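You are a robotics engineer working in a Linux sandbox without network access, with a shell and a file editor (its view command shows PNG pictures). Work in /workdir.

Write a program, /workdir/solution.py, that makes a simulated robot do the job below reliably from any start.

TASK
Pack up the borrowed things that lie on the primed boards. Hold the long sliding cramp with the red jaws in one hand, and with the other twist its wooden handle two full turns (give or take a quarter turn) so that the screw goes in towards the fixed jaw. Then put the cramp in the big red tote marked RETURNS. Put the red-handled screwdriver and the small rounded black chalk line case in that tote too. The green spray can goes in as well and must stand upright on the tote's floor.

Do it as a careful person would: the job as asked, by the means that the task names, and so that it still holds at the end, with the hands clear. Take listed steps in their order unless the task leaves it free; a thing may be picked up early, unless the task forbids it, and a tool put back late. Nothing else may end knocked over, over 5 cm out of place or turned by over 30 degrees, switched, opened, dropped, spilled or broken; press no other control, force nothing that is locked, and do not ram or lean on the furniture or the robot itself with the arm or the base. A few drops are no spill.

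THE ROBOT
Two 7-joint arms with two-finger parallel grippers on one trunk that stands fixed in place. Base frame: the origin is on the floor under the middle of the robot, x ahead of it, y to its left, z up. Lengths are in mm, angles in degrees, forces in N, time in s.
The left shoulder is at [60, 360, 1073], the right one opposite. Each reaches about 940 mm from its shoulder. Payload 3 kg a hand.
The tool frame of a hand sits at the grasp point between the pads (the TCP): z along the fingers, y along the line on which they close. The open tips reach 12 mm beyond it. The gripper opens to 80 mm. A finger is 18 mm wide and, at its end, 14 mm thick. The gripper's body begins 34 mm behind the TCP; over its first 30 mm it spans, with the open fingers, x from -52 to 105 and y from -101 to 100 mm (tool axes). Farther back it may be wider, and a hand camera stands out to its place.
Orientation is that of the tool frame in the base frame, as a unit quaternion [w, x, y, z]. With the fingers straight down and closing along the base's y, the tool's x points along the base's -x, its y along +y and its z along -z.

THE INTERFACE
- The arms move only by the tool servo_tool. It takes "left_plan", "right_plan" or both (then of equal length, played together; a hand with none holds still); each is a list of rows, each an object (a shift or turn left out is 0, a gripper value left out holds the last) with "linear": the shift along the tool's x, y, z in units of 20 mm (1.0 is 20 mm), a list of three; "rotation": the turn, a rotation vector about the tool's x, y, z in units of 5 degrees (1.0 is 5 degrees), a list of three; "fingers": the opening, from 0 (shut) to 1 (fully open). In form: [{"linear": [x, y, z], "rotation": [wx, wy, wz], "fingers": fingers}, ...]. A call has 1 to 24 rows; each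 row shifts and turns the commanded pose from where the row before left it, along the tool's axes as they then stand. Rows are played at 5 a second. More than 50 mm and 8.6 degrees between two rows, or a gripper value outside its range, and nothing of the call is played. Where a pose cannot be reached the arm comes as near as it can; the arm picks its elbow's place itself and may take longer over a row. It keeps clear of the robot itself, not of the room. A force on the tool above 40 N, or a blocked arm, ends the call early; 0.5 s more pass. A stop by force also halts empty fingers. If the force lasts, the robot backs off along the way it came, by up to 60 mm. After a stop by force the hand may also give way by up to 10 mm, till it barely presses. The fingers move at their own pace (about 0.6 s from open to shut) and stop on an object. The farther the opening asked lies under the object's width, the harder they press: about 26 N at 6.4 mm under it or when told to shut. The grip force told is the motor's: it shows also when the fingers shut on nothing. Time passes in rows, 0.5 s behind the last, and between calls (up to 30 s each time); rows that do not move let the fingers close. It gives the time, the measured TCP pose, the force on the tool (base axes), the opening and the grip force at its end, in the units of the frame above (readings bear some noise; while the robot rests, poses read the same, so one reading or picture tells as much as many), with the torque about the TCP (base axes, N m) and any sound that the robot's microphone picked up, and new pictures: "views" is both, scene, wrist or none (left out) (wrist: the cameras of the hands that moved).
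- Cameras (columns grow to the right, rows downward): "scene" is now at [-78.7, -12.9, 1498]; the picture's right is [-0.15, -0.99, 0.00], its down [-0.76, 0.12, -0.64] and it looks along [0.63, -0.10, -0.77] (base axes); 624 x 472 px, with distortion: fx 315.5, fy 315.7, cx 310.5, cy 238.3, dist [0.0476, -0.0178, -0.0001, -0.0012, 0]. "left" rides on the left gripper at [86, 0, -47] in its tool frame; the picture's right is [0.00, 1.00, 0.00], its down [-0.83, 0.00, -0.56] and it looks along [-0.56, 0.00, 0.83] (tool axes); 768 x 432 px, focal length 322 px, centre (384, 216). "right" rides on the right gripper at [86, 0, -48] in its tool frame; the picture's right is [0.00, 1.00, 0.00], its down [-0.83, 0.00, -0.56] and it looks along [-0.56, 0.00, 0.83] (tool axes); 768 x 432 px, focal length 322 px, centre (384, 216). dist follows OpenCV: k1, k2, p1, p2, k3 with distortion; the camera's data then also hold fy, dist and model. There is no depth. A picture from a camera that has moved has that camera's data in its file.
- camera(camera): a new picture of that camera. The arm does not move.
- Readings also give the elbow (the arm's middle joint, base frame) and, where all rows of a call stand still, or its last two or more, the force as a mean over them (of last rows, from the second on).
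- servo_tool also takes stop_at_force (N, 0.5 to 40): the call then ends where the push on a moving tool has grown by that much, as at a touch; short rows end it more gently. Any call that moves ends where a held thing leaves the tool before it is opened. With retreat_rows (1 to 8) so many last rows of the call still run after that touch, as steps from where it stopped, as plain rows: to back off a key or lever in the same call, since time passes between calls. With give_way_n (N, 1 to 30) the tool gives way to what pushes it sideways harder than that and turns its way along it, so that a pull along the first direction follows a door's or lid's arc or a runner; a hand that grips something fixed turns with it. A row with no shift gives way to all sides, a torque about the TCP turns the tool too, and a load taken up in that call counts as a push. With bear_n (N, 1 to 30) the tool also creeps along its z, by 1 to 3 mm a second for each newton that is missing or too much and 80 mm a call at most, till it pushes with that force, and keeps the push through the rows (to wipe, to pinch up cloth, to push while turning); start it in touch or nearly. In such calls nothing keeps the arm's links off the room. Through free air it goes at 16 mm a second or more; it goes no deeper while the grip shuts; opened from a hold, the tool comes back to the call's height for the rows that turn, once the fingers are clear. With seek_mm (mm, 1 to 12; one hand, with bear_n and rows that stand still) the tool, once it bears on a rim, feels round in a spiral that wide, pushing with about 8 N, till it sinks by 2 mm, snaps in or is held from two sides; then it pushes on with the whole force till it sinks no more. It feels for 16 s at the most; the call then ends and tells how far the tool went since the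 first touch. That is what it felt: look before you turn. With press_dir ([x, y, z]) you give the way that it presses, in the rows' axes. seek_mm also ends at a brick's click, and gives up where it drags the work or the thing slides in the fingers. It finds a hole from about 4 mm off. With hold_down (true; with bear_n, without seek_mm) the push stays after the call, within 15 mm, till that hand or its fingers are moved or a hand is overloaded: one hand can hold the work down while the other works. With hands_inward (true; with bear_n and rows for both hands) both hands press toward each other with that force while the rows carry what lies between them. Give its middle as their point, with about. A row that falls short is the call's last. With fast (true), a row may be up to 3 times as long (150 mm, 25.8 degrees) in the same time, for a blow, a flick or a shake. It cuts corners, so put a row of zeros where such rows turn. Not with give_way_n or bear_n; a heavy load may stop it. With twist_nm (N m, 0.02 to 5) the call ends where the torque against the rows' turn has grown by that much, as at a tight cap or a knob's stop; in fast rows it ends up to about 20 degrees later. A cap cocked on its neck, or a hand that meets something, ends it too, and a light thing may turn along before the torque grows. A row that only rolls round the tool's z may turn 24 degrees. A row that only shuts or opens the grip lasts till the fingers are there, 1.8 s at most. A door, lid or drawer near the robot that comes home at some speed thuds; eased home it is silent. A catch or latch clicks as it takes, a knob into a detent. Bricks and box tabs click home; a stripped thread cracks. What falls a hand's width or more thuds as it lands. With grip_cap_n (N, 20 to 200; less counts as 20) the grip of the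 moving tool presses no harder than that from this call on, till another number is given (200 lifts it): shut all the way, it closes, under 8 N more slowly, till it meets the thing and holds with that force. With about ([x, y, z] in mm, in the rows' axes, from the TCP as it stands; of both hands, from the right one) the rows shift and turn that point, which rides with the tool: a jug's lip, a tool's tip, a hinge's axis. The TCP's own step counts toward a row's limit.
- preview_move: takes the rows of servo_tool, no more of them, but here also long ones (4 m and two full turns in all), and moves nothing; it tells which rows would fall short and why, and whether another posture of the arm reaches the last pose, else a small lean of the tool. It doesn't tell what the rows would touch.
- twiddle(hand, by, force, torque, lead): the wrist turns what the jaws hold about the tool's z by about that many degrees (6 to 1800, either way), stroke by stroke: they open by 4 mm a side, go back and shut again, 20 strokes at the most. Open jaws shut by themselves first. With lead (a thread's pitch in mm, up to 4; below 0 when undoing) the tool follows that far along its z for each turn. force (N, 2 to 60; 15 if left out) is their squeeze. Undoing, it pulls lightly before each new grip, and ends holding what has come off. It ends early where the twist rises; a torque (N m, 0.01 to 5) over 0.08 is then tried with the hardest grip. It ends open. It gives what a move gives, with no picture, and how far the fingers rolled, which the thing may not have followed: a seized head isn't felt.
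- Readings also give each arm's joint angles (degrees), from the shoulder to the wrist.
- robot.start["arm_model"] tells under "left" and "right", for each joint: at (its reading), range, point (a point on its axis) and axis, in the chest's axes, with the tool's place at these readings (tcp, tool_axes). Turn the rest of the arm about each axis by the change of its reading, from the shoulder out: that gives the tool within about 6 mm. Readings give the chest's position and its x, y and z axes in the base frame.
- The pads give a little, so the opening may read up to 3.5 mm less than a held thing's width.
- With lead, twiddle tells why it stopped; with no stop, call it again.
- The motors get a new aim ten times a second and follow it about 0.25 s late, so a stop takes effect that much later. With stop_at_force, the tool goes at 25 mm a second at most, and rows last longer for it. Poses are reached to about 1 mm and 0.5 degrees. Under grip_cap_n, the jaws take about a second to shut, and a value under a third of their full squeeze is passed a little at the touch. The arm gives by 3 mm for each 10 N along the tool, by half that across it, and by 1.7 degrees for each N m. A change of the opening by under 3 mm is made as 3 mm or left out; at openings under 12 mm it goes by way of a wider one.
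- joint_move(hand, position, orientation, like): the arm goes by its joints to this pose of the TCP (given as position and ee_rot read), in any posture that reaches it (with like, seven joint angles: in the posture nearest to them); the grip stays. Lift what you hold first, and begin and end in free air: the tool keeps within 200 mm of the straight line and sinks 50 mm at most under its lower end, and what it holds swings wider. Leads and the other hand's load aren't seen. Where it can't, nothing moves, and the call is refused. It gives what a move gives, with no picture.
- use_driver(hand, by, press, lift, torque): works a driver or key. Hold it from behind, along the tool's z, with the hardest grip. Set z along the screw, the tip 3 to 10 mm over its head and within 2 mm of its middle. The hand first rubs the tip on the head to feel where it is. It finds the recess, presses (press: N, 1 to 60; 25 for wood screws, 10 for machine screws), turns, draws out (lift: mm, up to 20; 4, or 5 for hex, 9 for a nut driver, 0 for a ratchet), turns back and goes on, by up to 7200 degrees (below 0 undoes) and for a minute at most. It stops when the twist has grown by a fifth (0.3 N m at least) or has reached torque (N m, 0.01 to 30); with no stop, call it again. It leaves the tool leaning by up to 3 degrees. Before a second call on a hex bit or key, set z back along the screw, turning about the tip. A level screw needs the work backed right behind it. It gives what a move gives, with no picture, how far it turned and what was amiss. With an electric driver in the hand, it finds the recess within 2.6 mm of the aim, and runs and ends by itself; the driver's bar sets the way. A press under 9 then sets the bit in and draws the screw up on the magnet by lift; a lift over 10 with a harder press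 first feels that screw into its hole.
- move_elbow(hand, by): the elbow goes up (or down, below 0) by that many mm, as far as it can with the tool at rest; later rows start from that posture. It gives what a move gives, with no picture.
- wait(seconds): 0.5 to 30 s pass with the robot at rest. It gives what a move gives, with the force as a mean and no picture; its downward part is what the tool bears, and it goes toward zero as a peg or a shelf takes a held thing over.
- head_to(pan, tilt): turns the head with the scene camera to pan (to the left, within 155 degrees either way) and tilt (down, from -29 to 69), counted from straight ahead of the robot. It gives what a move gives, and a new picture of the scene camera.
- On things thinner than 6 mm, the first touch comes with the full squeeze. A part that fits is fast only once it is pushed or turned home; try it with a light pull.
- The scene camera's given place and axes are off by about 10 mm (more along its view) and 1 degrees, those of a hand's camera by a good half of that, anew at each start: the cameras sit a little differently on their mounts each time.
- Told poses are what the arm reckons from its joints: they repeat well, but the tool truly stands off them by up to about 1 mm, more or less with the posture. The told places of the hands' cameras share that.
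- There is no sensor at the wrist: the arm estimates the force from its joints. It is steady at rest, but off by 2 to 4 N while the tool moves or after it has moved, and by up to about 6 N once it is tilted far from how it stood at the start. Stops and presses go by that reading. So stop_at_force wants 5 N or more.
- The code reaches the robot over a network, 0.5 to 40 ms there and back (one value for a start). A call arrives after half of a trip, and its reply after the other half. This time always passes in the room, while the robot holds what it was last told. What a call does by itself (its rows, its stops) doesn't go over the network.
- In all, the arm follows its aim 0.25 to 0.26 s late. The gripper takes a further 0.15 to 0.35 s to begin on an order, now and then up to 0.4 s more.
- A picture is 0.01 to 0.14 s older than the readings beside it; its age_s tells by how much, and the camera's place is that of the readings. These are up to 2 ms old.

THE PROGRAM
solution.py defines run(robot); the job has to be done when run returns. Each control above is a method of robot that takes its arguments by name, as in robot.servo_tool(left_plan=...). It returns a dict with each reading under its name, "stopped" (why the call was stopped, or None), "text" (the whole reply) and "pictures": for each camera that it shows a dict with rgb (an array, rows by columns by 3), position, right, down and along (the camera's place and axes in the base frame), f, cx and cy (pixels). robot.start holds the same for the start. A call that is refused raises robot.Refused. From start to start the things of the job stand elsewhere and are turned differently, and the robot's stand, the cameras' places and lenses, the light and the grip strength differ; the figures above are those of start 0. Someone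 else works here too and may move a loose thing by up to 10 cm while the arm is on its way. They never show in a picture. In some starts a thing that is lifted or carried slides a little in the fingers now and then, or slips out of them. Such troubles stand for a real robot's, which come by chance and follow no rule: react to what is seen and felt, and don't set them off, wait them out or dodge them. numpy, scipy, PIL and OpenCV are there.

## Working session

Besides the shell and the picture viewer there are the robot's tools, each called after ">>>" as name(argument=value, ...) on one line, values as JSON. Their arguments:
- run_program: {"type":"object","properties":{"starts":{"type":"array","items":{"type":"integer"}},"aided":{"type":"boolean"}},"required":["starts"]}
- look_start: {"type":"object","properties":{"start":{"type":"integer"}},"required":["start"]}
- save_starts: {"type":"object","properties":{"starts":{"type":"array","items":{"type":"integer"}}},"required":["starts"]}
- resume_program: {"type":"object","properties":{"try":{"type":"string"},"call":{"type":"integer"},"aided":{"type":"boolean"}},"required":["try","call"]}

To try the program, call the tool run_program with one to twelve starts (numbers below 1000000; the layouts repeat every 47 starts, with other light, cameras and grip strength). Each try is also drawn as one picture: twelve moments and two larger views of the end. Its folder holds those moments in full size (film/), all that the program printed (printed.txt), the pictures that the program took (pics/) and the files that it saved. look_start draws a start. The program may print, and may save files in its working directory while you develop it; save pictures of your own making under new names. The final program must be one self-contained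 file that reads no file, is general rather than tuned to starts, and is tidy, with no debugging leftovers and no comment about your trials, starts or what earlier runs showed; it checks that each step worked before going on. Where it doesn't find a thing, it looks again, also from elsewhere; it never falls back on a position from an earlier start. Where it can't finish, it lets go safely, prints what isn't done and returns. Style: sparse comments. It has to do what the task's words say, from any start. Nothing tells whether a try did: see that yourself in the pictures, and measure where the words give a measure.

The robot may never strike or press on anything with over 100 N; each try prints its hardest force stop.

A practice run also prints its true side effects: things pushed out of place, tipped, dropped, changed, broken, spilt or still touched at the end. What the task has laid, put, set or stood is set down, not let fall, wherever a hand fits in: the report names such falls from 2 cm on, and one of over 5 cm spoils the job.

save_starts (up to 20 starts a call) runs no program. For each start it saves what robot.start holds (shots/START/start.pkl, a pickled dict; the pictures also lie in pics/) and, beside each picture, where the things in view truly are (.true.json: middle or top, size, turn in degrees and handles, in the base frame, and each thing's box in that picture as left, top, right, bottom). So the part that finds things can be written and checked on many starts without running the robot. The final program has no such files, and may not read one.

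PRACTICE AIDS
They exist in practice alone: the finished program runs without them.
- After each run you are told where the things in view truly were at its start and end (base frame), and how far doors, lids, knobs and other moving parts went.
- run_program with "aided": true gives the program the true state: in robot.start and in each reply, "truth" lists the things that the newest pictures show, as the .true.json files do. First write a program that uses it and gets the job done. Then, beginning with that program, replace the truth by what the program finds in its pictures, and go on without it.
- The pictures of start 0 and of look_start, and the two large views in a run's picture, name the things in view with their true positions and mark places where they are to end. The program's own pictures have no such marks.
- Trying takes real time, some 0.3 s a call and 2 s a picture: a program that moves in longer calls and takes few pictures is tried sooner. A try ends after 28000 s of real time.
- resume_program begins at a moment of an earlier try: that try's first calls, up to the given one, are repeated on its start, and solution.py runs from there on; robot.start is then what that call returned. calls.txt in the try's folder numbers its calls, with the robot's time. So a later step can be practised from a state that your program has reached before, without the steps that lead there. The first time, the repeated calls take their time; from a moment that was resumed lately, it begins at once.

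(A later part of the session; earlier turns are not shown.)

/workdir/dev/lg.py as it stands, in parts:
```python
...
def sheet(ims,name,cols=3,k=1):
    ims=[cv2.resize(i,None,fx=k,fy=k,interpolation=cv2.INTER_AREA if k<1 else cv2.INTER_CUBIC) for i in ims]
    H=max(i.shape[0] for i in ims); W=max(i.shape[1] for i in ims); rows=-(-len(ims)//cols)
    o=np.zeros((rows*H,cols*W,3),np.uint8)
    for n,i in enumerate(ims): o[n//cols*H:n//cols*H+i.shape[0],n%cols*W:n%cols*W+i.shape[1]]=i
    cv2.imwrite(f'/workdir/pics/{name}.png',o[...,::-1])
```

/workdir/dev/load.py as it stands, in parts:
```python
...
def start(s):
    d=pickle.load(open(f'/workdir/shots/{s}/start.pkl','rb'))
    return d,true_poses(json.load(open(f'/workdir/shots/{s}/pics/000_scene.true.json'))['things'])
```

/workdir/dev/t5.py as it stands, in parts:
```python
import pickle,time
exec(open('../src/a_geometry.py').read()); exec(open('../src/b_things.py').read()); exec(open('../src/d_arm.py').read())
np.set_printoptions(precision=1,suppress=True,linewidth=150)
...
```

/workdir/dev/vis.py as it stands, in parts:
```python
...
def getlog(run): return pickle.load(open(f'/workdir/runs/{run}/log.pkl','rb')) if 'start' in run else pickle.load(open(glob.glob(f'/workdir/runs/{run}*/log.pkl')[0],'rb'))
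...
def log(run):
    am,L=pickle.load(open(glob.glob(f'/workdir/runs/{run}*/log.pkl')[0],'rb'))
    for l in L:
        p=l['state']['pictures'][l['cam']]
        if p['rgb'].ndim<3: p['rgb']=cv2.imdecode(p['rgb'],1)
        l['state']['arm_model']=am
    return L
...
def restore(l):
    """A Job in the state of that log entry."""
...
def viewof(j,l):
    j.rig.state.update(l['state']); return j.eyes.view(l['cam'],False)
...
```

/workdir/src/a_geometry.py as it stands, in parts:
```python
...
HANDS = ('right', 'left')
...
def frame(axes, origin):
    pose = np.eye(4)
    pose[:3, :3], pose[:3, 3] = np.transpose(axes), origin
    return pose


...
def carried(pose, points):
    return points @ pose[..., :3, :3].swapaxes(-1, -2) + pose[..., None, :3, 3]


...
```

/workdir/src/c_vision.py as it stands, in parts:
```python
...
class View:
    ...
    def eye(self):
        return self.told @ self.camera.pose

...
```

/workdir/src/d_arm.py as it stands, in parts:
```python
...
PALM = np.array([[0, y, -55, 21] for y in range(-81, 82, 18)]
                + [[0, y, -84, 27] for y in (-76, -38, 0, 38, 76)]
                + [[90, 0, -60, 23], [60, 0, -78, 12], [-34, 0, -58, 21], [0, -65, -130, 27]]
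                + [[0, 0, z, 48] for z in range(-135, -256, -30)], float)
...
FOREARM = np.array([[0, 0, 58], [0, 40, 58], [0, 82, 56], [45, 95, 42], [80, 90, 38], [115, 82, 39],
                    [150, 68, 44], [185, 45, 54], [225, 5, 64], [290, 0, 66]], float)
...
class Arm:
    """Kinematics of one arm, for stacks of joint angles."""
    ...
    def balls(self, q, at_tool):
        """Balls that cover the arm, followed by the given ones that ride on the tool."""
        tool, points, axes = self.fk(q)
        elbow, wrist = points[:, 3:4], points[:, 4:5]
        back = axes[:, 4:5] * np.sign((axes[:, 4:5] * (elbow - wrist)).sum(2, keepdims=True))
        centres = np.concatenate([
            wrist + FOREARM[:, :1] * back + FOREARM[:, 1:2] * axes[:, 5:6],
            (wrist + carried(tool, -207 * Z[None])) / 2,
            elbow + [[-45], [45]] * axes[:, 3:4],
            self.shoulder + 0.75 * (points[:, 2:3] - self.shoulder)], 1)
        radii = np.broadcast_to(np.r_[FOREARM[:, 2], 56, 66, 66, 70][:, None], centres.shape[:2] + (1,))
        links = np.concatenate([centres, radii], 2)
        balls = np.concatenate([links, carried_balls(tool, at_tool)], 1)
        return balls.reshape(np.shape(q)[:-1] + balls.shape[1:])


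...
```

```bash
cd /workdir; cat src/f_job.py; ls runs/020_start70/pics
```

```text
# ---------------------------------------------------------------- the job

RAISE = 18
TWIST = 720
ATTEMPTS = 8
IN_HAND = (3, 1, 4, 1.5, 3, 1)  # how far a held thing may have slid and turned


class Job:
    def __init__(self, robot):
        self.rig = Rig(robot)
        self.tote = Tote()
        self.items = self.cramp, _, _, self.can = Cramp(), Screwdriver(), ChalkLine(), Can()
        self.eyes = Eyes(self.rig, [self.tote, *self.items])
        self.held = dict.fromkeys(HANDS)
        self.packed, self.places = [], []
        self.turned = 0.0
        self.in_doubt = True

    # -- moving about

    def follow_hands(self):
        for hand, grip in self.held.items():
            if grip:
                grip.thing.pose = self.rig.tool(hand) @ inv(grip.pose)

    def space(self, hand, skip=None, other='now'):
        """other tells where to reckon with the other arm: 'now', 'parked' or None."""
        self.follow_hands()
        own = self.held[hand] and self.held[hand].thing
        boxes = [box for thing in self.eyes.things
                 if thing.pose is not None and thing not in (skip, own) for box in thing.boxes()]
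        if not self.places:
            boxes.append((shift(750, 0, BOARD), (400, 900, 210)))  # whatever may stand on the boards
        balls = [[*(arm.shoulder - drop * Z), 95] for arm in self.rig.arms.values() for drop in (0, 110, 220)]
        if other:
            arm = self.rig.arms[OTHER[hand]]
            q = arm.parked if other == 'parked' else self.rig.joints(OTHER[hand])
            balls += list(arm.balls(q, np.vstack([PALM, finger_balls(self.rig.width(OTHER[hand]))])))
        return Space(self.rig.arms[hand], boxes, np.array(balls))

    def tip(self, hand):
        return np.vstack([finger_balls(self.rig.width(hand)), load_of(self.held[hand])])

    def travel(self, hand, goal):
        q = self.rig.joints(hand)
        if np.abs(goal - q).max() < 1:
            return
        for stop in self.space(hand).route(q, goal, self.tip(hand), bool(self.held[hand])):
            count = int((np.abs(stop - q) / (50, 40, 50, 50, 70, 70, 120)).max()) + 1
            for posture in np.linspace(q, stop, count + 1)[1:]:
                stopped = self.rig.swing(hand, posture)
                self.check_hold(hand)
                if stopped:
                    raise Setback(f'the {hand} arm was stopped on its way')
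            q = stop

    def park(self, hand):
        parked = self.rig.arms[hand].parked
        if not self.held[hand] and np.abs(self.rig.joints(hand) - parked).max() > 12:
            self.travel(hand, parked)

    def check_hold(self, hand):
        """If the load is gone, the empty hand rises clear of it."""
        rig, grip = self.rig, self.held[hand]
        if grip and rig.state['stopped']:
            rig.grip(hand, 0)
        if grip and rig.width(hand) < grip.width - 10:
            self.follow_hands()
            self.held[hand], grip.thing.pose = None, grip.thing.seated()
            tool = rig.tool(hand)
            rig.line(hand, shift(z=max(1060 - tool[2, 3], 0)) @ tool, step=15)
            raise Setback(f'the {grip.thing.name} slipped out of the fingers')

    # -- looking

    def lying(self):
        """The tote and the things that are neither in it nor in a hand."""
        away = self.packed + [grip.thing for grip in self.held.values() if grip]
        return [thing for thing in self.eyes.things if thing not in away]

    def look_at(self, hand, target, distance, rolls):
        """Brings a hand's camera to where it sees the target from about that distance; gives its view, if any."""
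        lean, bearing, roll = grid((0, 15, 30), range(0, 360, 30), rolls)
        tools = (shift(*target) @ turn(Z, bearing) @ turn(Y, -lean) @ turn(Z, roll - bearing) @ turn(Y, 27)
                 @ DOWN @ shift(-86, 0, 47) @ shift(*(-distance * turn(Y, -27)[:3, 2])))
        plan = self.space(hand).choose(tools[:, None], 0, self.tip(hand), -lean / 40)
        if not plan:
            return []
        self.travel(hand, plan.q[0])
        self.rig.grip(hand, 80)
        return [self.eyes.view(hand)]

    def look_round(self, target):
        views = []
        for hand in HANDS:
            if self.held[hand]:
                views.append(self.eyes.view(hand))
            else:
                self.park(OTHER[hand])
                for rolls in ((-80, -60), (80, 60)):
                    views += self.look_at(hand, target, 500, rolls)
        self.park('left')
        return views + [self.eyes.view('scene')]

    def survey(self):
        """Finds what lies about, looking from further places for as long as something is missing."""
        eyes, tote, things = self.eyes, self.tote, self.lying()
        views = [] if self.places else [eyes.view(name, fresh=False) for name in eyes.cameras]
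        poses = [pose for thing in things for pose in (eyes.guesses(thing, views)[:1] if views else [thing.pose])]
        middle = np.mean([pose[:2, 3] for pose in poses if pose is not None] or [(600, 0)], 0)
        before = tote.pose
        for offset in ((0, 40), (150, 200), (-200, 150), (0, -250)):
            views += self.look_round((*(middle + offset), BOARD))
            eyes.locate(things, views)
            if all(thing.pose is not None for thing in things):
                break
        if tote.pose is None:
            tote.pose = before
            raise Setback('the tote is not to be seen')
        if self.packed:
            motion = max(tote.pose @ turn(Z, [0, 180]) @ inv(before), key=lambda motion: motion[0, 0])
            for thing in self.packed:
                thing.pose = motion @ thing.pose
        found = [thing for thing in things[1:] if thing.pose is not None]
        self.packed += [thing for thing in found if tote.holds(thing)]
        self.places += [thing.pose[:2, 3] for thing in found if not tote.holds(thing)]
        self.in_doubt = False

    def observe(self, hand):
        """Makes sure that nothing has been moved; gives the hand's view."""
        self.follow_hands()
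        views = [self.eyes.view(name) for name in (hand, 'scene')]
        for thing in self.lying():
            if thing.pose is not None and self.eyes.has_moved(thing, views):
                raise Setback(f'the {thing.name} is no longer where it was')
        return views[0]

    def refit_grip(self, hand, views):
        """Finds how the load sits in the hand by now."""
        self.follow_hands()
        grip = self.held[hand]
        seen = self.eyes.follow(grip.thing, views, IN_HAND)
        self.held[hand] = grip._replace(pose=inv(grip.thing.pose) @ self.rig.tool(hand))
        return seen

    # -- taking and setting down

    def close_on(self, hand, plan):
        """Goes to the thing, looks at it once more and shuts the fingers on it."""
        rig, grip, thing = self.rig, plan.grip, plan.grip.thing
        self.travel(hand, plan.q[0])
        rig.grip(hand, 80)
        if not self.eyes.follow(thing, [self.observe(hand)]):
            raise Setback(f'the {thing.name} is not where it was expected')
        path = pick_paths(thing.pose @ grip.pose)
        (rig.line(hand, path[0], path[2], step=10, opening=opening_for(grip.width), stop_at_force=8)
         or rig.line(hand, path[3], step=3, stop_at_force=6))
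        grip = grip._replace(pose=inv(thing.pose) @ rig.tool(hand))
        arrived = norm(rig.tool(hand)[:3, 3] - path[3, :3, 3]) < 11
        if arrived:
            rig.grip(hand, 0)
        if not arrived or not -6 < rig.width(hand) - grip.width < 8:
            rig.grip(hand, opening_for(grip.width))
            rig.line(hand, path[0])
            raise Setback(f'the fingers did not get hold of the {thing.name}')
        self.held[hand] = grip

    def lift(self, hand):
        tool = self.rig.tool(hand)
        for height, step in ((35, 8), (120, 20)):
            self.rig.line(hand, shift(z=height) @ tool, step=step)
            self.check_hold(hand)

    def release(self, hand, clear):
        """Opens a little, rises straight up by that much and sees where the thing has come to rest."""
        self.follow_hands()
        grip, tool = self.held[hand], self.rig.tool(hand)
        self.rig.grip(hand, grip.width + 14)
        self.held[hand] = None
        self.rig.line(hand, shift(z=30) @ tool, step=8)
        self.rig.line(hand, shift(z=clear) @ tool)
        if self.tote.holds(grip.thing):
            self.packed.append(grip.thing)
        self.eyes.follow(grip.thing, [self.eyes.view(hand)], grip.thing.spread)

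    def put(self, hand, plan):
        """Carries the load over its place and lowers it until it stands on what is below."""
        rig, thing, before = self.rig, plan.grip.thing, self.tote.pose
        self.travel(hand, plan.q[0])
        view = self.observe(hand)
        self.eyes.follow(self.tote, [view])
        self.refit_grip(hand, [view])
        path = self.tote.pose @ inv(before) @ plan.path @ inv(plan.grip.pose) @ self.held[hand].pose
        (rig.line(hand, path[0], shift(z=16) @ path[-1], step=5, stop_at_force=9)
         or rig.line(hand, shift(z=-6) @ path[-1], step=1.5, stop_at_force=6))
        self.check_hold(hand)
        height = rig.tool(hand)[2, 3]
        if height > path[-1, 2, 3] + 16:
            rig.line(hand, path[0])
            raise Setback(f'the {thing.name} met something on its way down')
        self.release(hand, path[0, 2, 3] - height)

    def plan_to_tote(self, space, picks):
        thing, tote = picks[0].grip.thing, self.tote
        x, y, yaw = rng.uniform(-1, 1, (3, 4000))
        rests = tote.pose @ shift(x * 150, y * 130, tote.FLOOR + thing.height) @ turn(Z, 180 * yaw)

        def cost(poses):
            return 100.0 * (np.abs((inv(tote.pose) @ poses)[:, :2, 3]) > tote.INNER).any(1)

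        return put_plan(space, picks, rests, 235, cost)

    def plan_to_board(self, space, picks):
        """To a spot between those where things have lain, near the arm that serves the tote."""
        thing, places = picks[0].grip.thing, np.array(self.places)
        spots = rng.dirichlet(np.full(len(places), 1.6 / len(places)), 1500) @ places
        spots += 0.1 * (places.mean(0) - spots)
        rests = shift(*spots.T, BOARD + thing.height) @ turn(Z, rng.uniform(0, 360, len(spots)))
        shoulder = min((arm.shoulder[:2] for arm in self.rig.arms.values()),
                       key=lambda place: norm(place - self.tote.pose[:2, 3]))

        def cost(poses):
            place = poses[:, :2, 3]
            astray = norm(place[:, None] - spots[:300], axis=2).min(1)
            return (norm(place - shoulder, axis=1) - 620).clip(0) / 100 + (astray - 10).clip(0) / 5

        return put_plan(space, picks, rests, 110, cost)

    def move(self, thing, *planners):
        """Takes the thing, unless a hand has it already, and sets it down by the first planner that finds a way."""
        hands = [hand for hand in HANDS if self.held[hand]] or HANDS
        spaces = {hand: self.space(hand, thing, 'parked') for hand in hands}
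        picks = {hand: [Plan(0, self.held[hand], None, None)] if self.held[hand] else pick_plans(spaces[hand], thing)
                 for hand in hands}
        for planner in planners:
            options = [(hand, planner(spaces[hand], picks[hand])) for hand in hands if picks[hand]]
            options = [(hand, *plans) for hand, plans in options if plans]
            if options:
                hand, pick, put = max(options, key=lambda option: option[2].merit)
                self.park(OTHER[hand])
                if not self.held[hand]:
                    self.close_on(hand, pick)
                    self.lift(hand)
                return self.put(hand, put)
        raise Setback(f'there is no way to move the {thing.name}')

    # -- the cramp

    def plan_cramp_to_tote(self, space, grip):
        paths = cramp_rests(self.tote, self.cramp) @ grip.pose
        return space.choose(paths, 4, finger_balls(grip.width + 14), grip=grip)

    def plan_cramp_picks(self, space, pose):
        """The picks whose grip also serves for laying the cramp in the tote."""
        alone = self.space('right', self.cramp, 'parked')
        options = [(pick, self.plan_cramp_to_tote(alone, pick.grip)) for pick in pick_plans(space, self.cramp, pose)]
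        return [pick._replace(merit=pick.merit + put.merit) for pick, put in options if put]

    def plan_deep_grip(self):
        """On the board the bar reaches only the finger tips, so the left hand first raises one end."""
        cramp, options = self.cramp, []
        left, right = self.space('left', cramp, None), self.space('right', cramp, None)
        for along, pivot in cramp.ENDS:
            tipped = cramp.tipped(pivot, BOARD + RAISE)
            sites = [((along, 30, -2), Y, 18, (0, 15, 30, 42), 0)]
            raisings = pick_plans(left, cramp, sites=sites)
            for pick in self.plan_cramp_picks(right, tipped)[:4]:
                raisings += pick_plans(left.beside(right.arm, pick.q[3:4]), cramp, sites=sites)[:2]
            for raising in raisings:
                picks = self.plan_cramp_picks(right.beside(left.arm, raising.q[[0, 3]]), tipped)
                options += [(raising, inv(cramp.pose) @ tipped, pick) for pick in picks]
        return max(options, key=lambda option: option[0].merit + option[2].merit, default=None)

    def take_deep_grip(self, raising, tipping, pick):
        rig = self.rig
        self.park('right')
        self.close_on('left', raising)
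        down = rig.tool('left')
        try:
            rig.line('left', self.cramp.pose @ tipping @ self.held['left'].pose, step=6)
            self.check_hold('left')
            self.close_on('right', pick)
        finally:
            if self.held['left']:
                if not self.held['right']:
                    rig.line('left', down, step=4, stop_at_force=10)
                    self.follow_hands()
                self.held['left'] = None
                rig.grip('left', 34)
                rig.line('left', rig.tool('left') @ shift(z=-90))
        self.park('left')

    def take_cramp(self):
        plans = self.plan_deep_grip()
        if plans:
            self.take_deep_grip(*plans)
        else:
            pick = best(self.plan_cramp_picks(self.space('right', self.cramp, 'parked'), self.cramp.pose))
            if not pick:
                return self.move(self.cramp, self.plan_to_board)
            self.park('left')
            self.close_on('right', pick)
        self.lift('right')

    def measure_cramp(self, path):
        """Finds how the cramp sits in the right hand, from both ends of the left hand's stroke."""
        rig, views = self.rig, []
        for tool in (path[-1], path[0]):
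            rig.line('left', *turning(rig.tool('left'), tool))
            views.append(self.eyes.view('left'))
        self.check_hold('right')
        if not self.refit_grip('right', views + [self.eyes.view('right')]):
            raise Setback('the cramp is not seen in the hand')

    def strokes(self, path):
        """Turns the handle on, a quarter turn at a time, for as long as all feels right."""
        rig = self.rig
        while self.turned < TWIST - 20:
            rig.grip('left', 0)
            if not 16 < rig.width('left') < 24:
                raise Setback('the fingers are not on the handle')
            start = rig.tool('left')
            stopped = rig.line('left', start @ turn(X, -min(STROKE, TWIST - self.turned)))
            self.turned -= rotation_of(inv(start) @ rig.tool('left'))[0]
            if stopped or rig.width('left') < 16 or rig.width('right') < 14:
                raise Setback('a stroke at the handle went amiss')
            rig.grip('left', 40)
            if self.turned < TWIST - 20:
                rig.line('left', path[2])

    def twist(self):
        rig = self.rig
        self.park('left')
        plan = twist_plan(self.space('right', other=None), self.space('left', self.cramp, None), self.held['right'])
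        if not plan:
            raise Setback('there is no room to work the handle')
        self.travel('right', plan.q[0])
        plan = self.space('left', self.cramp).choose(
            twist_paths(self.cramp.pose, np.arange(65, 116, 10)), 4, finger_balls(80))
        if not plan:
            raise Setback('the left hand does not reach the handle')
        stroke = inv(self.cramp.pose) @ plan.path
        self.travel('left', plan.q[-1])
        rig.grip('left', 80)
        self.measure_cramp(plan.path)
        path = self.cramp.pose @ stroke
        try:
            if rig.line('left', path[0], path[2], step=5, opening=44, stop_at_force=8):
                raise Setback('the left hand met the cramp on its way to the handle')
            self.strokes(path)
        finally:
            rig.grip('left', 44)
            rig.line('left', rig.tool('left') @ shift(z=-90), opening=80)
        self.measure_cramp(path)

    def lay_cramp(self):
        rig, before = self.rig, self.tote.pose
        self.park('left')
        plan = self.plan_cramp_to_tote(self.space('right'), self.held['right'])
        if not plan:
            raise Setback('there is no way into the tote for the cramp')
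        self.travel('right', plan.q[0])
        view = self.observe('right')
        self.eyes.follow(self.tote, [view])
        self.refit_grip('right', [view])
        path = self.tote.pose @ inv(before) @ plan.path @ inv(plan.grip.pose) @ self.held['right'].pose
        (rig.line('right', *path[:3], step=5, stop_at_force=10)
         or rig.line('right', *path[3:], step=2.5, angle=1, stop_at_force=12))
        self.check_hold('right')
        if rig.tool('right')[2, 3] > path[5, 2, 3] + 8:
            rig.line('right', path[2], path[0])
            raise Setback('the cramp met something on its way down')
        self.release('right', 200)

    # -- the whole

    def step(self, thing):
        if thing.pose is None:
            raise Setback(f'the {thing.name} is not to be seen')
        if thing is not self.cramp:
            self.move(thing, self.plan_to_tote, self.plan_to_board)
        elif not self.held['right']:
            self.take_cramp()
        elif self.turned < TWIST - 20:
            self.twist()
        else:
            self.lay_cramp()

    def pack(self, thing):
        for _ in range(ATTEMPTS):
            try:
                if self.in_doubt:
                    self.survey()
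                if thing not in self.packed:
                    self.step(thing)
                if thing in self.packed:
                    return
            except Setback as setback:
                print(f'Setback: {setback}.')
                self.in_doubt = True

    def run(self):
        for thing in self.items:
            self.pack(thing)
            if any(self.held.values()):
                break
        for hand in HANDS:
            self.park(hand)
        for thing in self.items:
            if thing not in self.packed:
                print(f'Not done: the {thing.name} is not in the tote.')


def turning(start, goal):
    """Way points round the handle, 90 mm from it."""
    hub = start @ shift(z=90)
    vector = rotation_of(inv(start) @ goal)
    return [hub @ spin(vector * k) @ shift(z=-90) for k in (0.25, 0.5, 0.75)] + [goal]


def run(robot):
    Job(robot).run()
000_left.json
000_left.png
000_right.json
000_right.png
000_scene.json
000_scene.png
010_scene.json
010_scene.png
013_right.json
013_right.png
017_right.json
017_right.png
020_right.json
020_right.png
```

```bash
cd /workdir; cat dev/x5.py; cat runs/020_start70/printed.txt | tail -30; cat runs/020_start70/calls.txt | cut -c1-200 | tail -22; cat dev/wrap.py dev/vis.py dev/mock.py dev/m1.py dev/lg.py dev/h2.py
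```

```text
def fmt(e,d=0): return '['+' '.join(f'{v:.{d}f}' for v in e)+']'
def run(robot):
    j=Job(robot); rig=j.rig; j.tote.pose=shift(677,-213,912); j.places=[1]; h='left'; arm=rig.arms[h]
    j.park('right'); rig.grip(h,40)
    j.travel(h,np.array([39.3,57.4,18.7,34.,-45.5,92.1,-85.9])); T=rig.tool(h)
    for z in (100,150,180,200,220,236):
        r=rig.line(h,shift(z=-z)@T,step=5,stop_at_force=9); q=rig.joints(h); B=arm.balls(q,PALM); g=np.array([box_gap(b[None],j.tote.boxes()) for b in B])
        print(fmt(rig.tool(h)[:3,3]),fmt(q),rig.state['left_elbow'],fmt(g[:14]),round(g[14:].min()),r)
        if r: break
    rig.call('camera',camera='scene')
    for tg,d in (((520,-80,1030),450),):
        for r in((80,),(-80,),(0,)):
            try: j.look_at('right',tg,d,r)
            except Setback as s: print(s)
    rig.line(h,T); j.park('right'); j.park('left')
    # self-collision rule
    cr=j.cramp; rows=[]
    def row(a,b):
        m=inv(a)@b; return {'linear':(m[:3,3]/20).tolist(),'rotation':(rotation_of(m)/5).tolist()}
    L=shift(450,170,1080)@turn(Z,90)@DOWN; p=j.space('left').choose(L[None,None],0,NOTHING+0 if False else finger_balls(20)); j.travel('left',p.q[0]); rig.grip('left',18)
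    R=shift(450,-130,1080)@turn(Z,-90)@DOWN; p=j.space('right').choose(R[None,None],0,finger_balls(20)); j.travel('right',p.q[0]); rig.grip('right',50)
    for d in (100,140,180):
        r=robot.preview_move(right_plan=[row(rig.tool('right'),shift(y=d)@R)]); print(d,r['text'][:600])
    for d in range(60,240,20):
        r=rig.line('right',shift(y=d)@R,step=10); print(d,fmt(rig.tool('right')[:3,3]),fmt(rig.joints('right')),round(ball_gap(rig.arms['right'].balls(rig.joints('right'),PALM),arm.balls(rig.joints('left'),PALM))),r)
        if norm(rig.tool('right')[:3,3]-(shift(y=d)@R)[:3,3])>15: print(rig.state['text'][:500]); break
[679 -128 975] [36 56 18 52 -46 80 -77] [291.0, 159.9, 1188.0] [103 121 138 167 179 187 189 183 180 226 111 287 275 382] 15 None
[679 -127 926] [36 57 17 55 -46 75 -75] [297.1, 160.0, 1177.2] [61 76 92 124 139 150 156 153 154 205 71 277 268 376] 11 None
[681 -131 916] [36 58 17 55 -47 73 -74] [297.1, 159.1, 1171.8] [53 67 82 114 130 142 148 146 147 199 64 273 265 373] 14 stopped in row 7 (left hand): the arm was blocked (forearm on something outside); the commanded pose is now the measured one
100 every row is in reach
140 right hand would fall short: row 1 (row 1: the arm would meet the other arm; short by 26.0 mm and 0.0 degrees; another posture of the arm reaches the last pose)
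180 right hand would fall short: row 1 (row 1: the arm would meet the other arm; short by 66.0 mm and 0.0 degrees; no clear posture reaches the last pose from here; it does with the tool turned by [21.0, 21.0, 0.0] degrees about the base axes)
60 [450 -70 1080] [-4 -14 39 130 10 62 119] 14 None
80 [450 -50 1080] [-16 -14 52 127 13 63 119] -6 None
100 [452 -35 1080] [-25 -16 60 126 17 62 117] -10 None
120 [453 -28 1080] [-30 -17 65 125 20 62 115] -12 None
t: 56.6
left_position: [452.0, 179.7, 1080.8]
left_ee_rot: [0.023, 0.71, -0.704, 0.024]
left_contact_force: [1.2, 29.2, -1.0]
left_ft_torque: [-2.27, 0.05, -0.13]
left_width: 18.0
left_grip_force: 0.1
left_joint angles: [-6.3, -24.1, 27.5, 139.6, 16.5, 61.7, 101.9]
left_elbow: [2.0, 314.9, 1390.9]
right_position: [453.3, -28.1, 1080.0]
right_ee_rot: [-0.017, 0.707, 0.707, 0.017]
right_contact_force: [-1.2, -31.8, -0.5]
right_ft_torque: [2.25, -0.2, 0.3]
right_width: 50.0
right_grip_force: 0.0
ri
14 25.6 s camera
15 28.2 s joint_move
16 28.2 s camera
17 30.2 s servo_tool
18 31.7 s joint_move
19 33.2 s joint_move
20 35.0 s joint_move
21 37.3 s joint_move
22 39.6 s joint_move
23 42.6 s joint_move
24 44.9 s joint_move
25 46.0 s servo_tool
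26 48.3 s joint_move
27 50.6 s joint_move
28 51.7 s servo_tool
29 51.7 s preview_move
30 51.7 s preview_move
31 51.7 s preview_move
32 53.5 s servo_tool
33 54.6 s servo_tool
34 55.7 s servo_tool
35 56.6 s servo_tool

import pickle,time
NAMES={'sliding cramp':'cramp','screwdriver':'screwdriver','black chalk line':'chalk line','primer spray can':'spray can','returns tote':'tote'}
LOG=[]; J={'tag':'','truth':{}}
def fmt(e,d=0): return '['+' '.join(f'{v:.{d}f}' for v in e)+']'
def now(): return f"{J['job'].rig.state['t']:.0f}"
_view=Eyes.view
def view(self,name,fresh=True):
    v=_view(self,name,fresh); st=self.rig.state; j=J['job']
    T=st.get('truth') or []; T=T['things'] if isinstance(T,dict) else T
    for t in T:
        n=NAMES.get(t['name'],t['name']); J['truth'][n]=t
    pic=dict(st['pictures'][name]); pic['rgb']=cv2.imencode('.png',np.ascontiguousarray(pic['rgb']))[1]
    LOG.append(dict(cam=name,tag=J['tag'],state={**{k:x for k,x in st.items() if k not in('arm_model','pictures')},'pictures':{name:pic}},
        held={h:g and (g.thing.name,g.pose) for h,g in j.held.items()},poses={t.name:t.pose for t in self.things},packed=[t.name for t in j.packed],
        cams={n:(c.pose,c.white) for n,c in self.cameras.items()},cov=self.covariance.copy()))
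    return v
Eyes.view=view
def terr(t):
    x=J['truth'].get(t.name)
    if t.pose is None: return 'NONE'
    return fmt(t.pose[:3,3]-x['centre'])+(f"t{x['tilt']}" if x['tilt'] else '') if x else ''
_follow=Eyes.follow
def follow(self,thing,views,*a):
    b=thing.pose; F=[]; fit=self.fit; self.fit=lambda *x:(F.append(fit(*x)),F[-1])[1]
    r=_follow(self,thing,views,*a); del self.fit; d=inv(b)@thing.pose
    if thing.name!='tote' or not r: print(f"   #{len(LOG)-1} {thing.name[:5]} {'' if r else 'UNSEEN '}s{F[0].seen[thing]:.1f} m{F[0].match[thing]:.2f} d{fmt(np.r_[d[:3,3],rotation_of(d)])} e{terr(thing)}")
    return r
Eyes.follow=follow
_call=Rig.call
def call(self,control,**a):
    try: r=_call(self,control,**a)
    except Setback as s: print(now(),str(s)[:70]); raise
    if r and 'as much as was asked' not in r: print(now(),control,str(r)[:100])
    elif r: print('   touch',fmt(self.tool('left' if 'left_plan' in a else 'right')[:3,3]))
    if control=='joint_move':
        e=np.abs(self.joints(a['hand'])-a['like']).max()
        if e>25: print(now(),'posture off',round(e),fmt(a['like']),fmt(self.joints(a['hand'])))
    return r
Rig.call=call
def _w(n):
    f=getattr(Job,n)
    def g(self,*a):
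        J['tag']=n
        if n=='close_on': print(now(),'pick',a[0],a[1].grip.thing.name,f'{a[1].merit:.1f}',fmt(a[1].path[3,:3,2],1))
        elif n=='put': print(now(),'put',a[0],f'{a[1].merit:.1f}',fmt(a[1].path[-1,:3,3]))
        elif n in('twist','lay_cramp'): print(now(),n)
        r=f(self,*a)
        if n=='survey': print(now(),'survey',*[terr(t) for t in self.lying()])
        if n=='twist': print('   turned',round(self.turned),J['truth'].get('sliding cramp handle',{}).get('now'),'grip',fmt(self.held['right'].pose[:3,3]))
        return r
    setattr(Job,n,g)
for _n in ('close_on','put','twist','lay_cramp','survey','release','measure_cramp'): _w(_n)
def run(robot):
    J['job']=Job(robot); t0=time.time()
    try: J['job'].run()
    finally:
        print(now(),'end; real',round(time.time()-t0),'cpu',round(time.process_time()))
        pickle.dump((robot.start['arm_model'],LOG),open('log.pkl','wb'))
exec(open('/workdir/dev/lg.py').read())
class FakeRobot:
    class Refused(Exception): pass
    def __init__(s,st): s.start=st
def world(st):
    rig=Rig(FakeRobot(st)); things=[Tote(),Cramp(),Screwdriver(),ChalkLine(),Can()]
    return rig,things,Eyes(rig,things)
def draw(view,things,poses=None,k=1):
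    im=cv2.resize((view.rgb-6).clip(0,255).astype(np.uint8),None,fx=k,fy=k,interpolation=cv2.INTER_CUBIC); eye=view.eye()
    L=[(t.marked,(poses or {}).get(t,t.pose)) for t in things]
    if view.fingers is not None: L.append((PADS,view.fingers))
    for parts,P in L:
        if P is None: continue
        for part in parts:
            pts,n=view.outline(part,P,eye)
            if not len(pts): continue
            px,ok=view.project(carried(P,pts))
            for u in px[ok]: cv2.circle(im,tuple(np.round((u+.5)*k-.5).astype(int)),0 if k<2 else 1,(0,255,255),-1)
    return im
def err(t,P,T):
    d=(P[:3,3]-T[:3,3]); a=np.degrees(np.arctan2(P[1,0],P[0,0])-np.arctan2(T[1,0],T[0,0]))
    m={'tote':180,'chalk line':180,'spray can':1e-9}.get(t.name,360)
    return np.r_[d,(a+m/2)%m-m/2]
def truth_of(st):
    T=st['truth']; T=T['things'] if isinstance(T,dict) else T
    return true_poses(T)
def runs(pat): return [(r.split('/')[-1],int(r.split('start')[-1])) for r in sorted(glob.glob(f'/workdir/runs/{pat}*'))]
def getlog(run): return pickle.load(open(f'/workdir/runs/{run}/log.pkl','rb')) if 'start' in run else pickle.load(open(glob.glob(f'/workdir/runs/{run}*/log.pkl')[0],'rb'))
def fmt(e): return '['+' '.join(f'{v:.1f}' for v in e)+']'

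def log(run):
    am,L=pickle.load(open(glob.glob(f'/workdir/runs/{run}*/log.pkl')[0],'rb'))
    for l in L:
        p=l['state']['pictures'][l['cam']]
        if p['rgb'].ndim<3: p['rgb']=cv2.imdecode(p['rgb'],1)
        l['state']['arm_model']=am
    return L
def tr(l,name):
    T=l['state'].get('truth') or []; T=T['things'] if isinstance(T,dict) else T
    return next((t for t in T if NAMES.get(t['name'],t['name'])==name and 'centre' in t),None)
def restore(l):
    """A Job in the state of that log entry."""
    j=Job(FakeRobot(l['state'])); N={t.name:t for t in j.eyes.things}
    for n,t in N.items(): t.pose=l['poses'][n]
    for n,c in j.eyes.cameras.items(): c.pose,c.white=l['cams'][n]
    j.eyes.covariance=l['cov'].copy(); j.packed=[N[n] for n in l['packed']]
    W={'cramp':18,'screwdriver':25,'chalk line':40,'spray can':56}
    j.held={h:g and Grip(N[g[0]],g[1],W[g[0]]) for h,g in l['held'].items()}
    j.places=[t.pose[:2,3] for t in j.items if t.pose is not None and t not in j.packed]; j.in_doubt=False
    return j,N
def viewof(j,l):
    j.rig.state.update(l['state']); return j.eyes.view(l['cam'],False)
def rgb(l): return l['state']['pictures'][l['cam']]['rgb']
"""Kinematic stand-in: mock.py START [extra files]; runs solution-like source with true poses."""
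class Mock:
    class Refused(Exception): pass
    def __init__(s,n):
        s.start,s.T=start(n); s.st=dict(s.start); s.arms={h:Arm(s.start,h) for h in HANDS}; s.q={h:np.array(s.start[f'{h}_joint angles']) for h in HANDS}
        s.w={h:80.1 for h in HANDS}; s.att={h:None for h in HANDS}; s.t=0; s.worst=0; s.trace=[]
        s.things={t.name:t for t in (Tote(),Cramp(),Screwdriver(),ChalkLine(),Can())}
        s.start.update(s.reply())
    def tool(s,h): return s.arms[h].fk(s.q[h])[0][0]
    def reply(s):
        r=dict(t=s.t,stopped=None,text='',pictures=s.start['pictures'])
        for h in HANDS[::-1]:
            T=s.tool(h); r.update({f'{h}_position':T[:3,3].tolist(),f'{h}_ee_rot':np.roll(Rotation.from_matrix(T[:3,:3]).as_quat(),1).tolist(),f'{h}_width':s.w[h],f'{h}_joint angles':s.q[h].tolist(),f'{h}_contact_force':[0,0,0],f'{h}_ft_torque':[0,0,0],f'{h}_grip_force':0})
            if s.att[h]: s.T[s.att[h][0]]=T@s.att[h][1]
        back={v:k for k,v in NAMES.items()}
        r['truth']=[dict(name=back[n],centre=P[:3,3].tolist(),yaw=heading(P)-(90 if n=='tote' else 0),tilt=0) for n,P in s.T.items()]
        return r
    def camera(s,camera): return s.reply()
    def wait(s,seconds): return s.reply()
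    def head_to(s,**k): return s.reply()
    def preview_move(s,**k): return s.reply()
    def joint_move(s,hand,position,orientation,like): s.q[hand]=np.array(like); s.t+=2; return s.reply()
    def servo_tool(s,left_plan=None,right_plan=None,**k):
        for h,rows in (('left',left_plan),('right',right_plan)):
            if not rows: continue
            assert len(rows)<=24; T=s.tool(h); s.t+=.5+.2*len(rows)
            for r in rows:
                l,w=np.multiply(r.get('linear',[0,0,0]),20),np.multiply(r.get('rotation',[0,0,0]),5); assert norm(l)<=50 and norm(w)<=8.6
                T=T@shift(*l)@spin(w); q,m=s.arms[h].ik(T[None],s.q[h][None],6); s.q[h]=q[0]
                if m[0]>3: s.worst=max(s.worst,m[0])
                if 'fingers' in r:
                    assert 0<=r['fingers']<=1
                    s.w[h]=80*r['fingers']
                    if r['fingers']: s.att[h]=None
                    else:
                        for n,P in s.T.items():
                            t=s.things[n]; t.pose=P
                            if n!='tote' and box_gap(np.r_[T[:3,3],5][None],t.boxes())<0:
                                s.w[h]={'cramp':18,'screwdriver':24,'chalk line':40 if abs(T[:3,1]@P[:3,1])>.7 else 69,'spray can':55}[n]
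                                if not(h=='left' and s.att['right']): s.att[h]=(n,inv(T)@P)
        return s.reply()
def true_eyes(m):
    def locate(self,things,views):
        for t in things: t.pose=m.T[t.name].copy()
    Eyes.locate=locate; Eyes.follow=lambda *a:True; Eyes.has_moved=lambda *a:False
    Eyes.view=lambda self,name,fresh=True:name; Eyes.guesses=lambda self,t,v:[m.T[t.name]]
exec(open('/workdir/dev/load.py').read()); exec(open('/workdir/dev/mock.py').read()); exec(open(sys.argv[2]).read())
import os; os.chdir('/tmp'); run(Mock(int(sys.argv[1])))
exec(open('/workdir/dev/load.py').read())
def getlog(run):
    am,L=pickle.load(open(glob.glob(f'/workdir/runs/{run}*/log.pkl')[0],'rb')); return am,L
def sheet(ims,name,cols=3,k=1):
    ims=[cv2.resize(i,None,fx=k,fy=k,interpolation=cv2.INTER_AREA if k<1 else cv2.INTER_CUBIC) for i in ims]
    H=max(i.shape[0] for i in ims); W=max(i.shape[1] for i in ims); rows=-(-len(ims)//cols)
    o=np.zeros((rows*H,cols*W,3),np.uint8)
    for n,i in enumerate(ims): o[n//cols*H:n//cols*H+i.shape[0],n%cols*W:n%cols*W+i.shape[1]]=i
    cv2.imwrite(f'/workdir/pics/{name}.png',o[...,::-1])
exec(open('/workdir/dev/vis.py').read())
def along(run,i,h,moves):
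    L=log(run); j,N=restore(L[i]); arm=j.rig.arms[h]; q=j.rig.joints(h); T=j.rig.tool(h); print(run,'q',q,'elbow',L[i]['state'][h+'_elbow'])
    for M in moves:
        q=arm.ik(M(T)[None],q[None],8)[0][0]; B=arm.balls(q,PALM); g=np.array([box_gap(b[None],j.tote.boxes()) for b in B])
        o=np.argsort(g)[:3]; print(M(T)[:3,3].round(),q.round(),[(int(k),round(g[k]),B[k].round().tolist()) for k in o[:2]])
    return L
L=along('017_start70',45,'left',[lambda T,z=z:shift(z=-z)@T for z in range(0,240,38)])
L=along('017_start47',82,'left',[lambda T,z=z:T@shift(z=z) for z in (0,30,50,65,80,90)])
```

View /workdir/runs/020_start70/pics/010_scene.png

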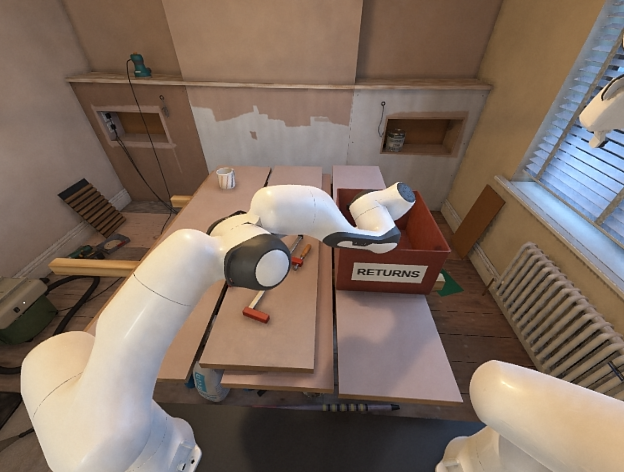

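```bash
cd /workdir; cat dev/load.py; python - <<'E'
import cv2,numpy as np
ims=[cv2.imread(f'runs/020_start70/pics/{n}_right.png') for n in ('013','017','020')]
cv2.imwrite('pics/f.png',np.vstack(ims))
E
```

```text
import pickle,time,json,glob,sys
for f in sorted(glob.glob('/workdir/src/[a-f]_*.py')): exec(compile(open(f).read(),f,'exec'))
np.set_printoptions(precision=1,suppress=True,linewidth=170)
NAMES={'sliding cramp':'cramp','screwdriver':'screwdriver','black chalk line':'chalk line','primer spray can':'spray can','returns tote':'tote'}
def true_poses(T):
    out={}
    for t in T:
        n=NAMES.get(t['name'])
        if n: out[n]=shift(*t['centre'])@turn(Z,t['yaw']+(90 if n=='tote' else 0))
    return out
def start(s):
    d=pickle.load(open(f'/workdir/shots/{s}/start.pkl','rb'))
    return d,true_poses(json.load(open(f'/workdir/shots/{s}/pics/000_scene.true.json'))['things'])
```

View /workdir/pics/f.png

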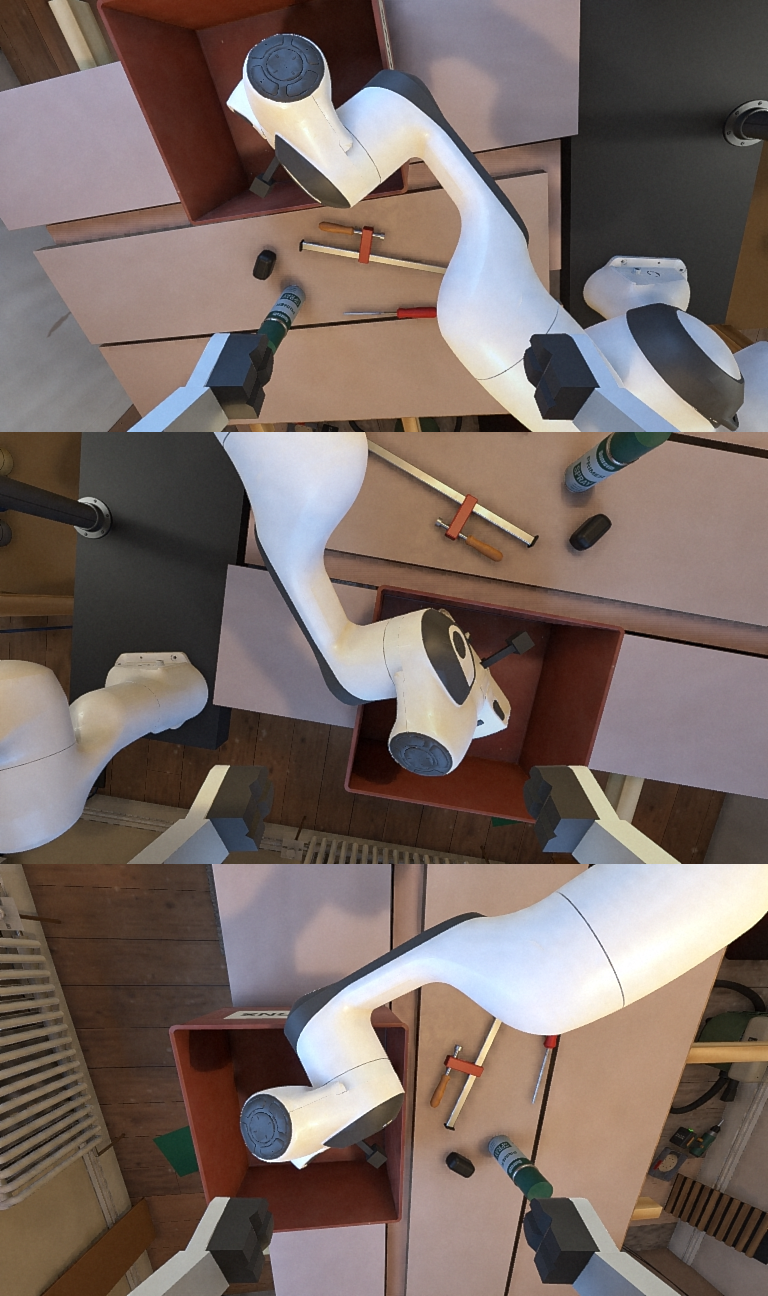

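```bash
cd /workdir; export OMP_NUM_THREADS=1; cat > dev/h3.py <<'E'
exec(open('/workdir/dev/vis.py').read())
st=start(23)[0]
am,L=getlog('017_start70'); st=dict(L[0]['state']); st['arm_model']=am
ims=[]
for n in ('010_scene','013_right','017_right','020_right'):
    J=json.load(open(f'runs/020_start70/pics/{n}.json')); im=cv2.imread(f'runs/020_start70/pics/{n}.png')
    if n=='010_scene': print(J.keys())
    told=frame([J['right'],J['down'],J['along']],J['position']); f=J['f']
    arm=Arm(st,'left'); q=np.array([36,58,17,55,-47,73,-74.]); B=arm.balls(q,PALM[:1])
    loc=carried(inv(told),B[:,:3])
    for b,l in zip(B,loc):
        if l[2]>30: cv2.circle(im,(int(f*l[0]/l[2]+J['cx']),int(f*l[1]/l[2]+J['cy'])),int(f*b[3]/l[2]),(0,255,0),1)
    ims.append(im[...,::-1])
sheet(ims,'f',2)
for h in HANDS: 
    a=Arm(st,h); print(h,a.axes,a.points,a.low,a.high)
E
python dev/h3.py
```

```text
dict_keys(['position', 'right', 'down', 'along', 'f', 'cx', 'cy', 'fy', 'dist', 'model', 'age_s'])
right [[ 0.   0.   1. ]
 [-0.3  0.9  0. ]
 [ 0.1  0.   1. ]
 [-0.4  0.9  0. ]
 [ 0.9  0.4  0.1]
 [-0.4  0.9  0. ]
 [ 0.   0.  -1. ]] [[  60.  -360.1 1073.1]
 [  60.  -360.1 1073.1]
 [  77.9 -353.7 1388.5]
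 [ 152.9 -319.7 1383.6]
 [ 497.8 -164.1 1489.1]
 [ 497.8 -164.1 1489.1]
 [ 578.  -127.8 1382.1]] [-164.  -99. -164.   24. -164.   20. -209.] [164.  99. 164. 174. 164. 179. 119.]
left [[ 0.   0.  -1. ]
 [-0.1  1.   0. ]
 [ 0.1  0.  -1. ]
 [-0.1  1.   0. ]
 [-1.  -0.1 -0. ]
 [-0.   1.  -0. ]
 [ 0.   0.   1. ]] [[  60.   359.9 1073.1]
 [  60.   359.9 1073.1]
 [  31.2  358.3 1387.8]
 [ 113.3  362.5 1395.3]
 [ 493.2  381.4 1493.2]
 [ 493.2  381.4 1493.2]
 [ 581.1  385.8 1386.2]] [-164.  -99. -164.   24. -164.   20. -209.] [164.  99. 164. 174. 164. 179. 119.]
```

View /workdir/pics/f.png

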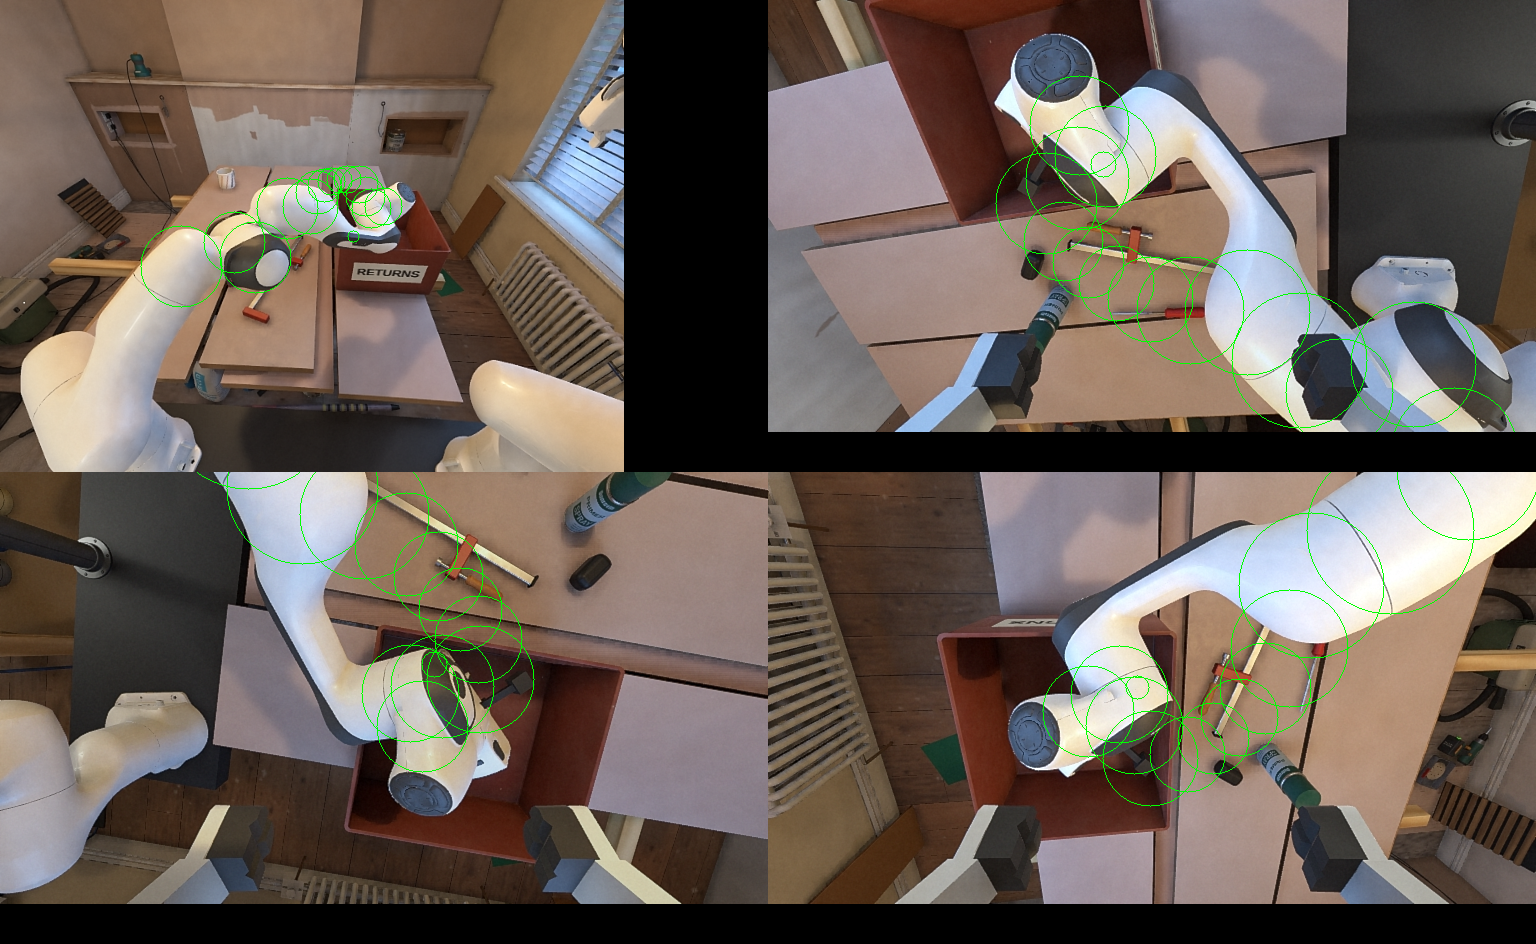

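```bash
cd /workdir; export OMP_NUM_THREADS=1; python - <<'E'
import re
s=open('src/d_arm.py').read()
s=s.replace("FOREARM[:, 1:2] * axes[:, 5:6],","self.side * FOREARM[:, 1:2] * axes[:, 5:6],")
open('src/d_arm.py','w').write(s)
E
cat > dev/h3.py <<'E'
exec(open('/workdir/dev/vis.py').read())
L=log('017_start48'); ims=[]
S=[l for l in L if l['cam']=='scene']; print(len(S))
for l in S[1:7]:
    j,N=restore(l); v=viewof(j,l); im=(v.rgb-6).clip(0,255).astype(np.uint8).copy()
    loc=carried(inv(v.eye()),v.robot_balls[:,:3]); f=v.focal
    for b,p in zip(v.robot_balls,loc):
        if p[2]>100 and b[3]>22: cv2.circle(im,tuple((f*p[:2]/p[2]+v.centre).astype(int)),int(f*b[3]/p[2]),(0,255,0),1)
    ims.append(im)
sheet(ims,'f',3)
E
python dev/h3.py
```

```text
15
```

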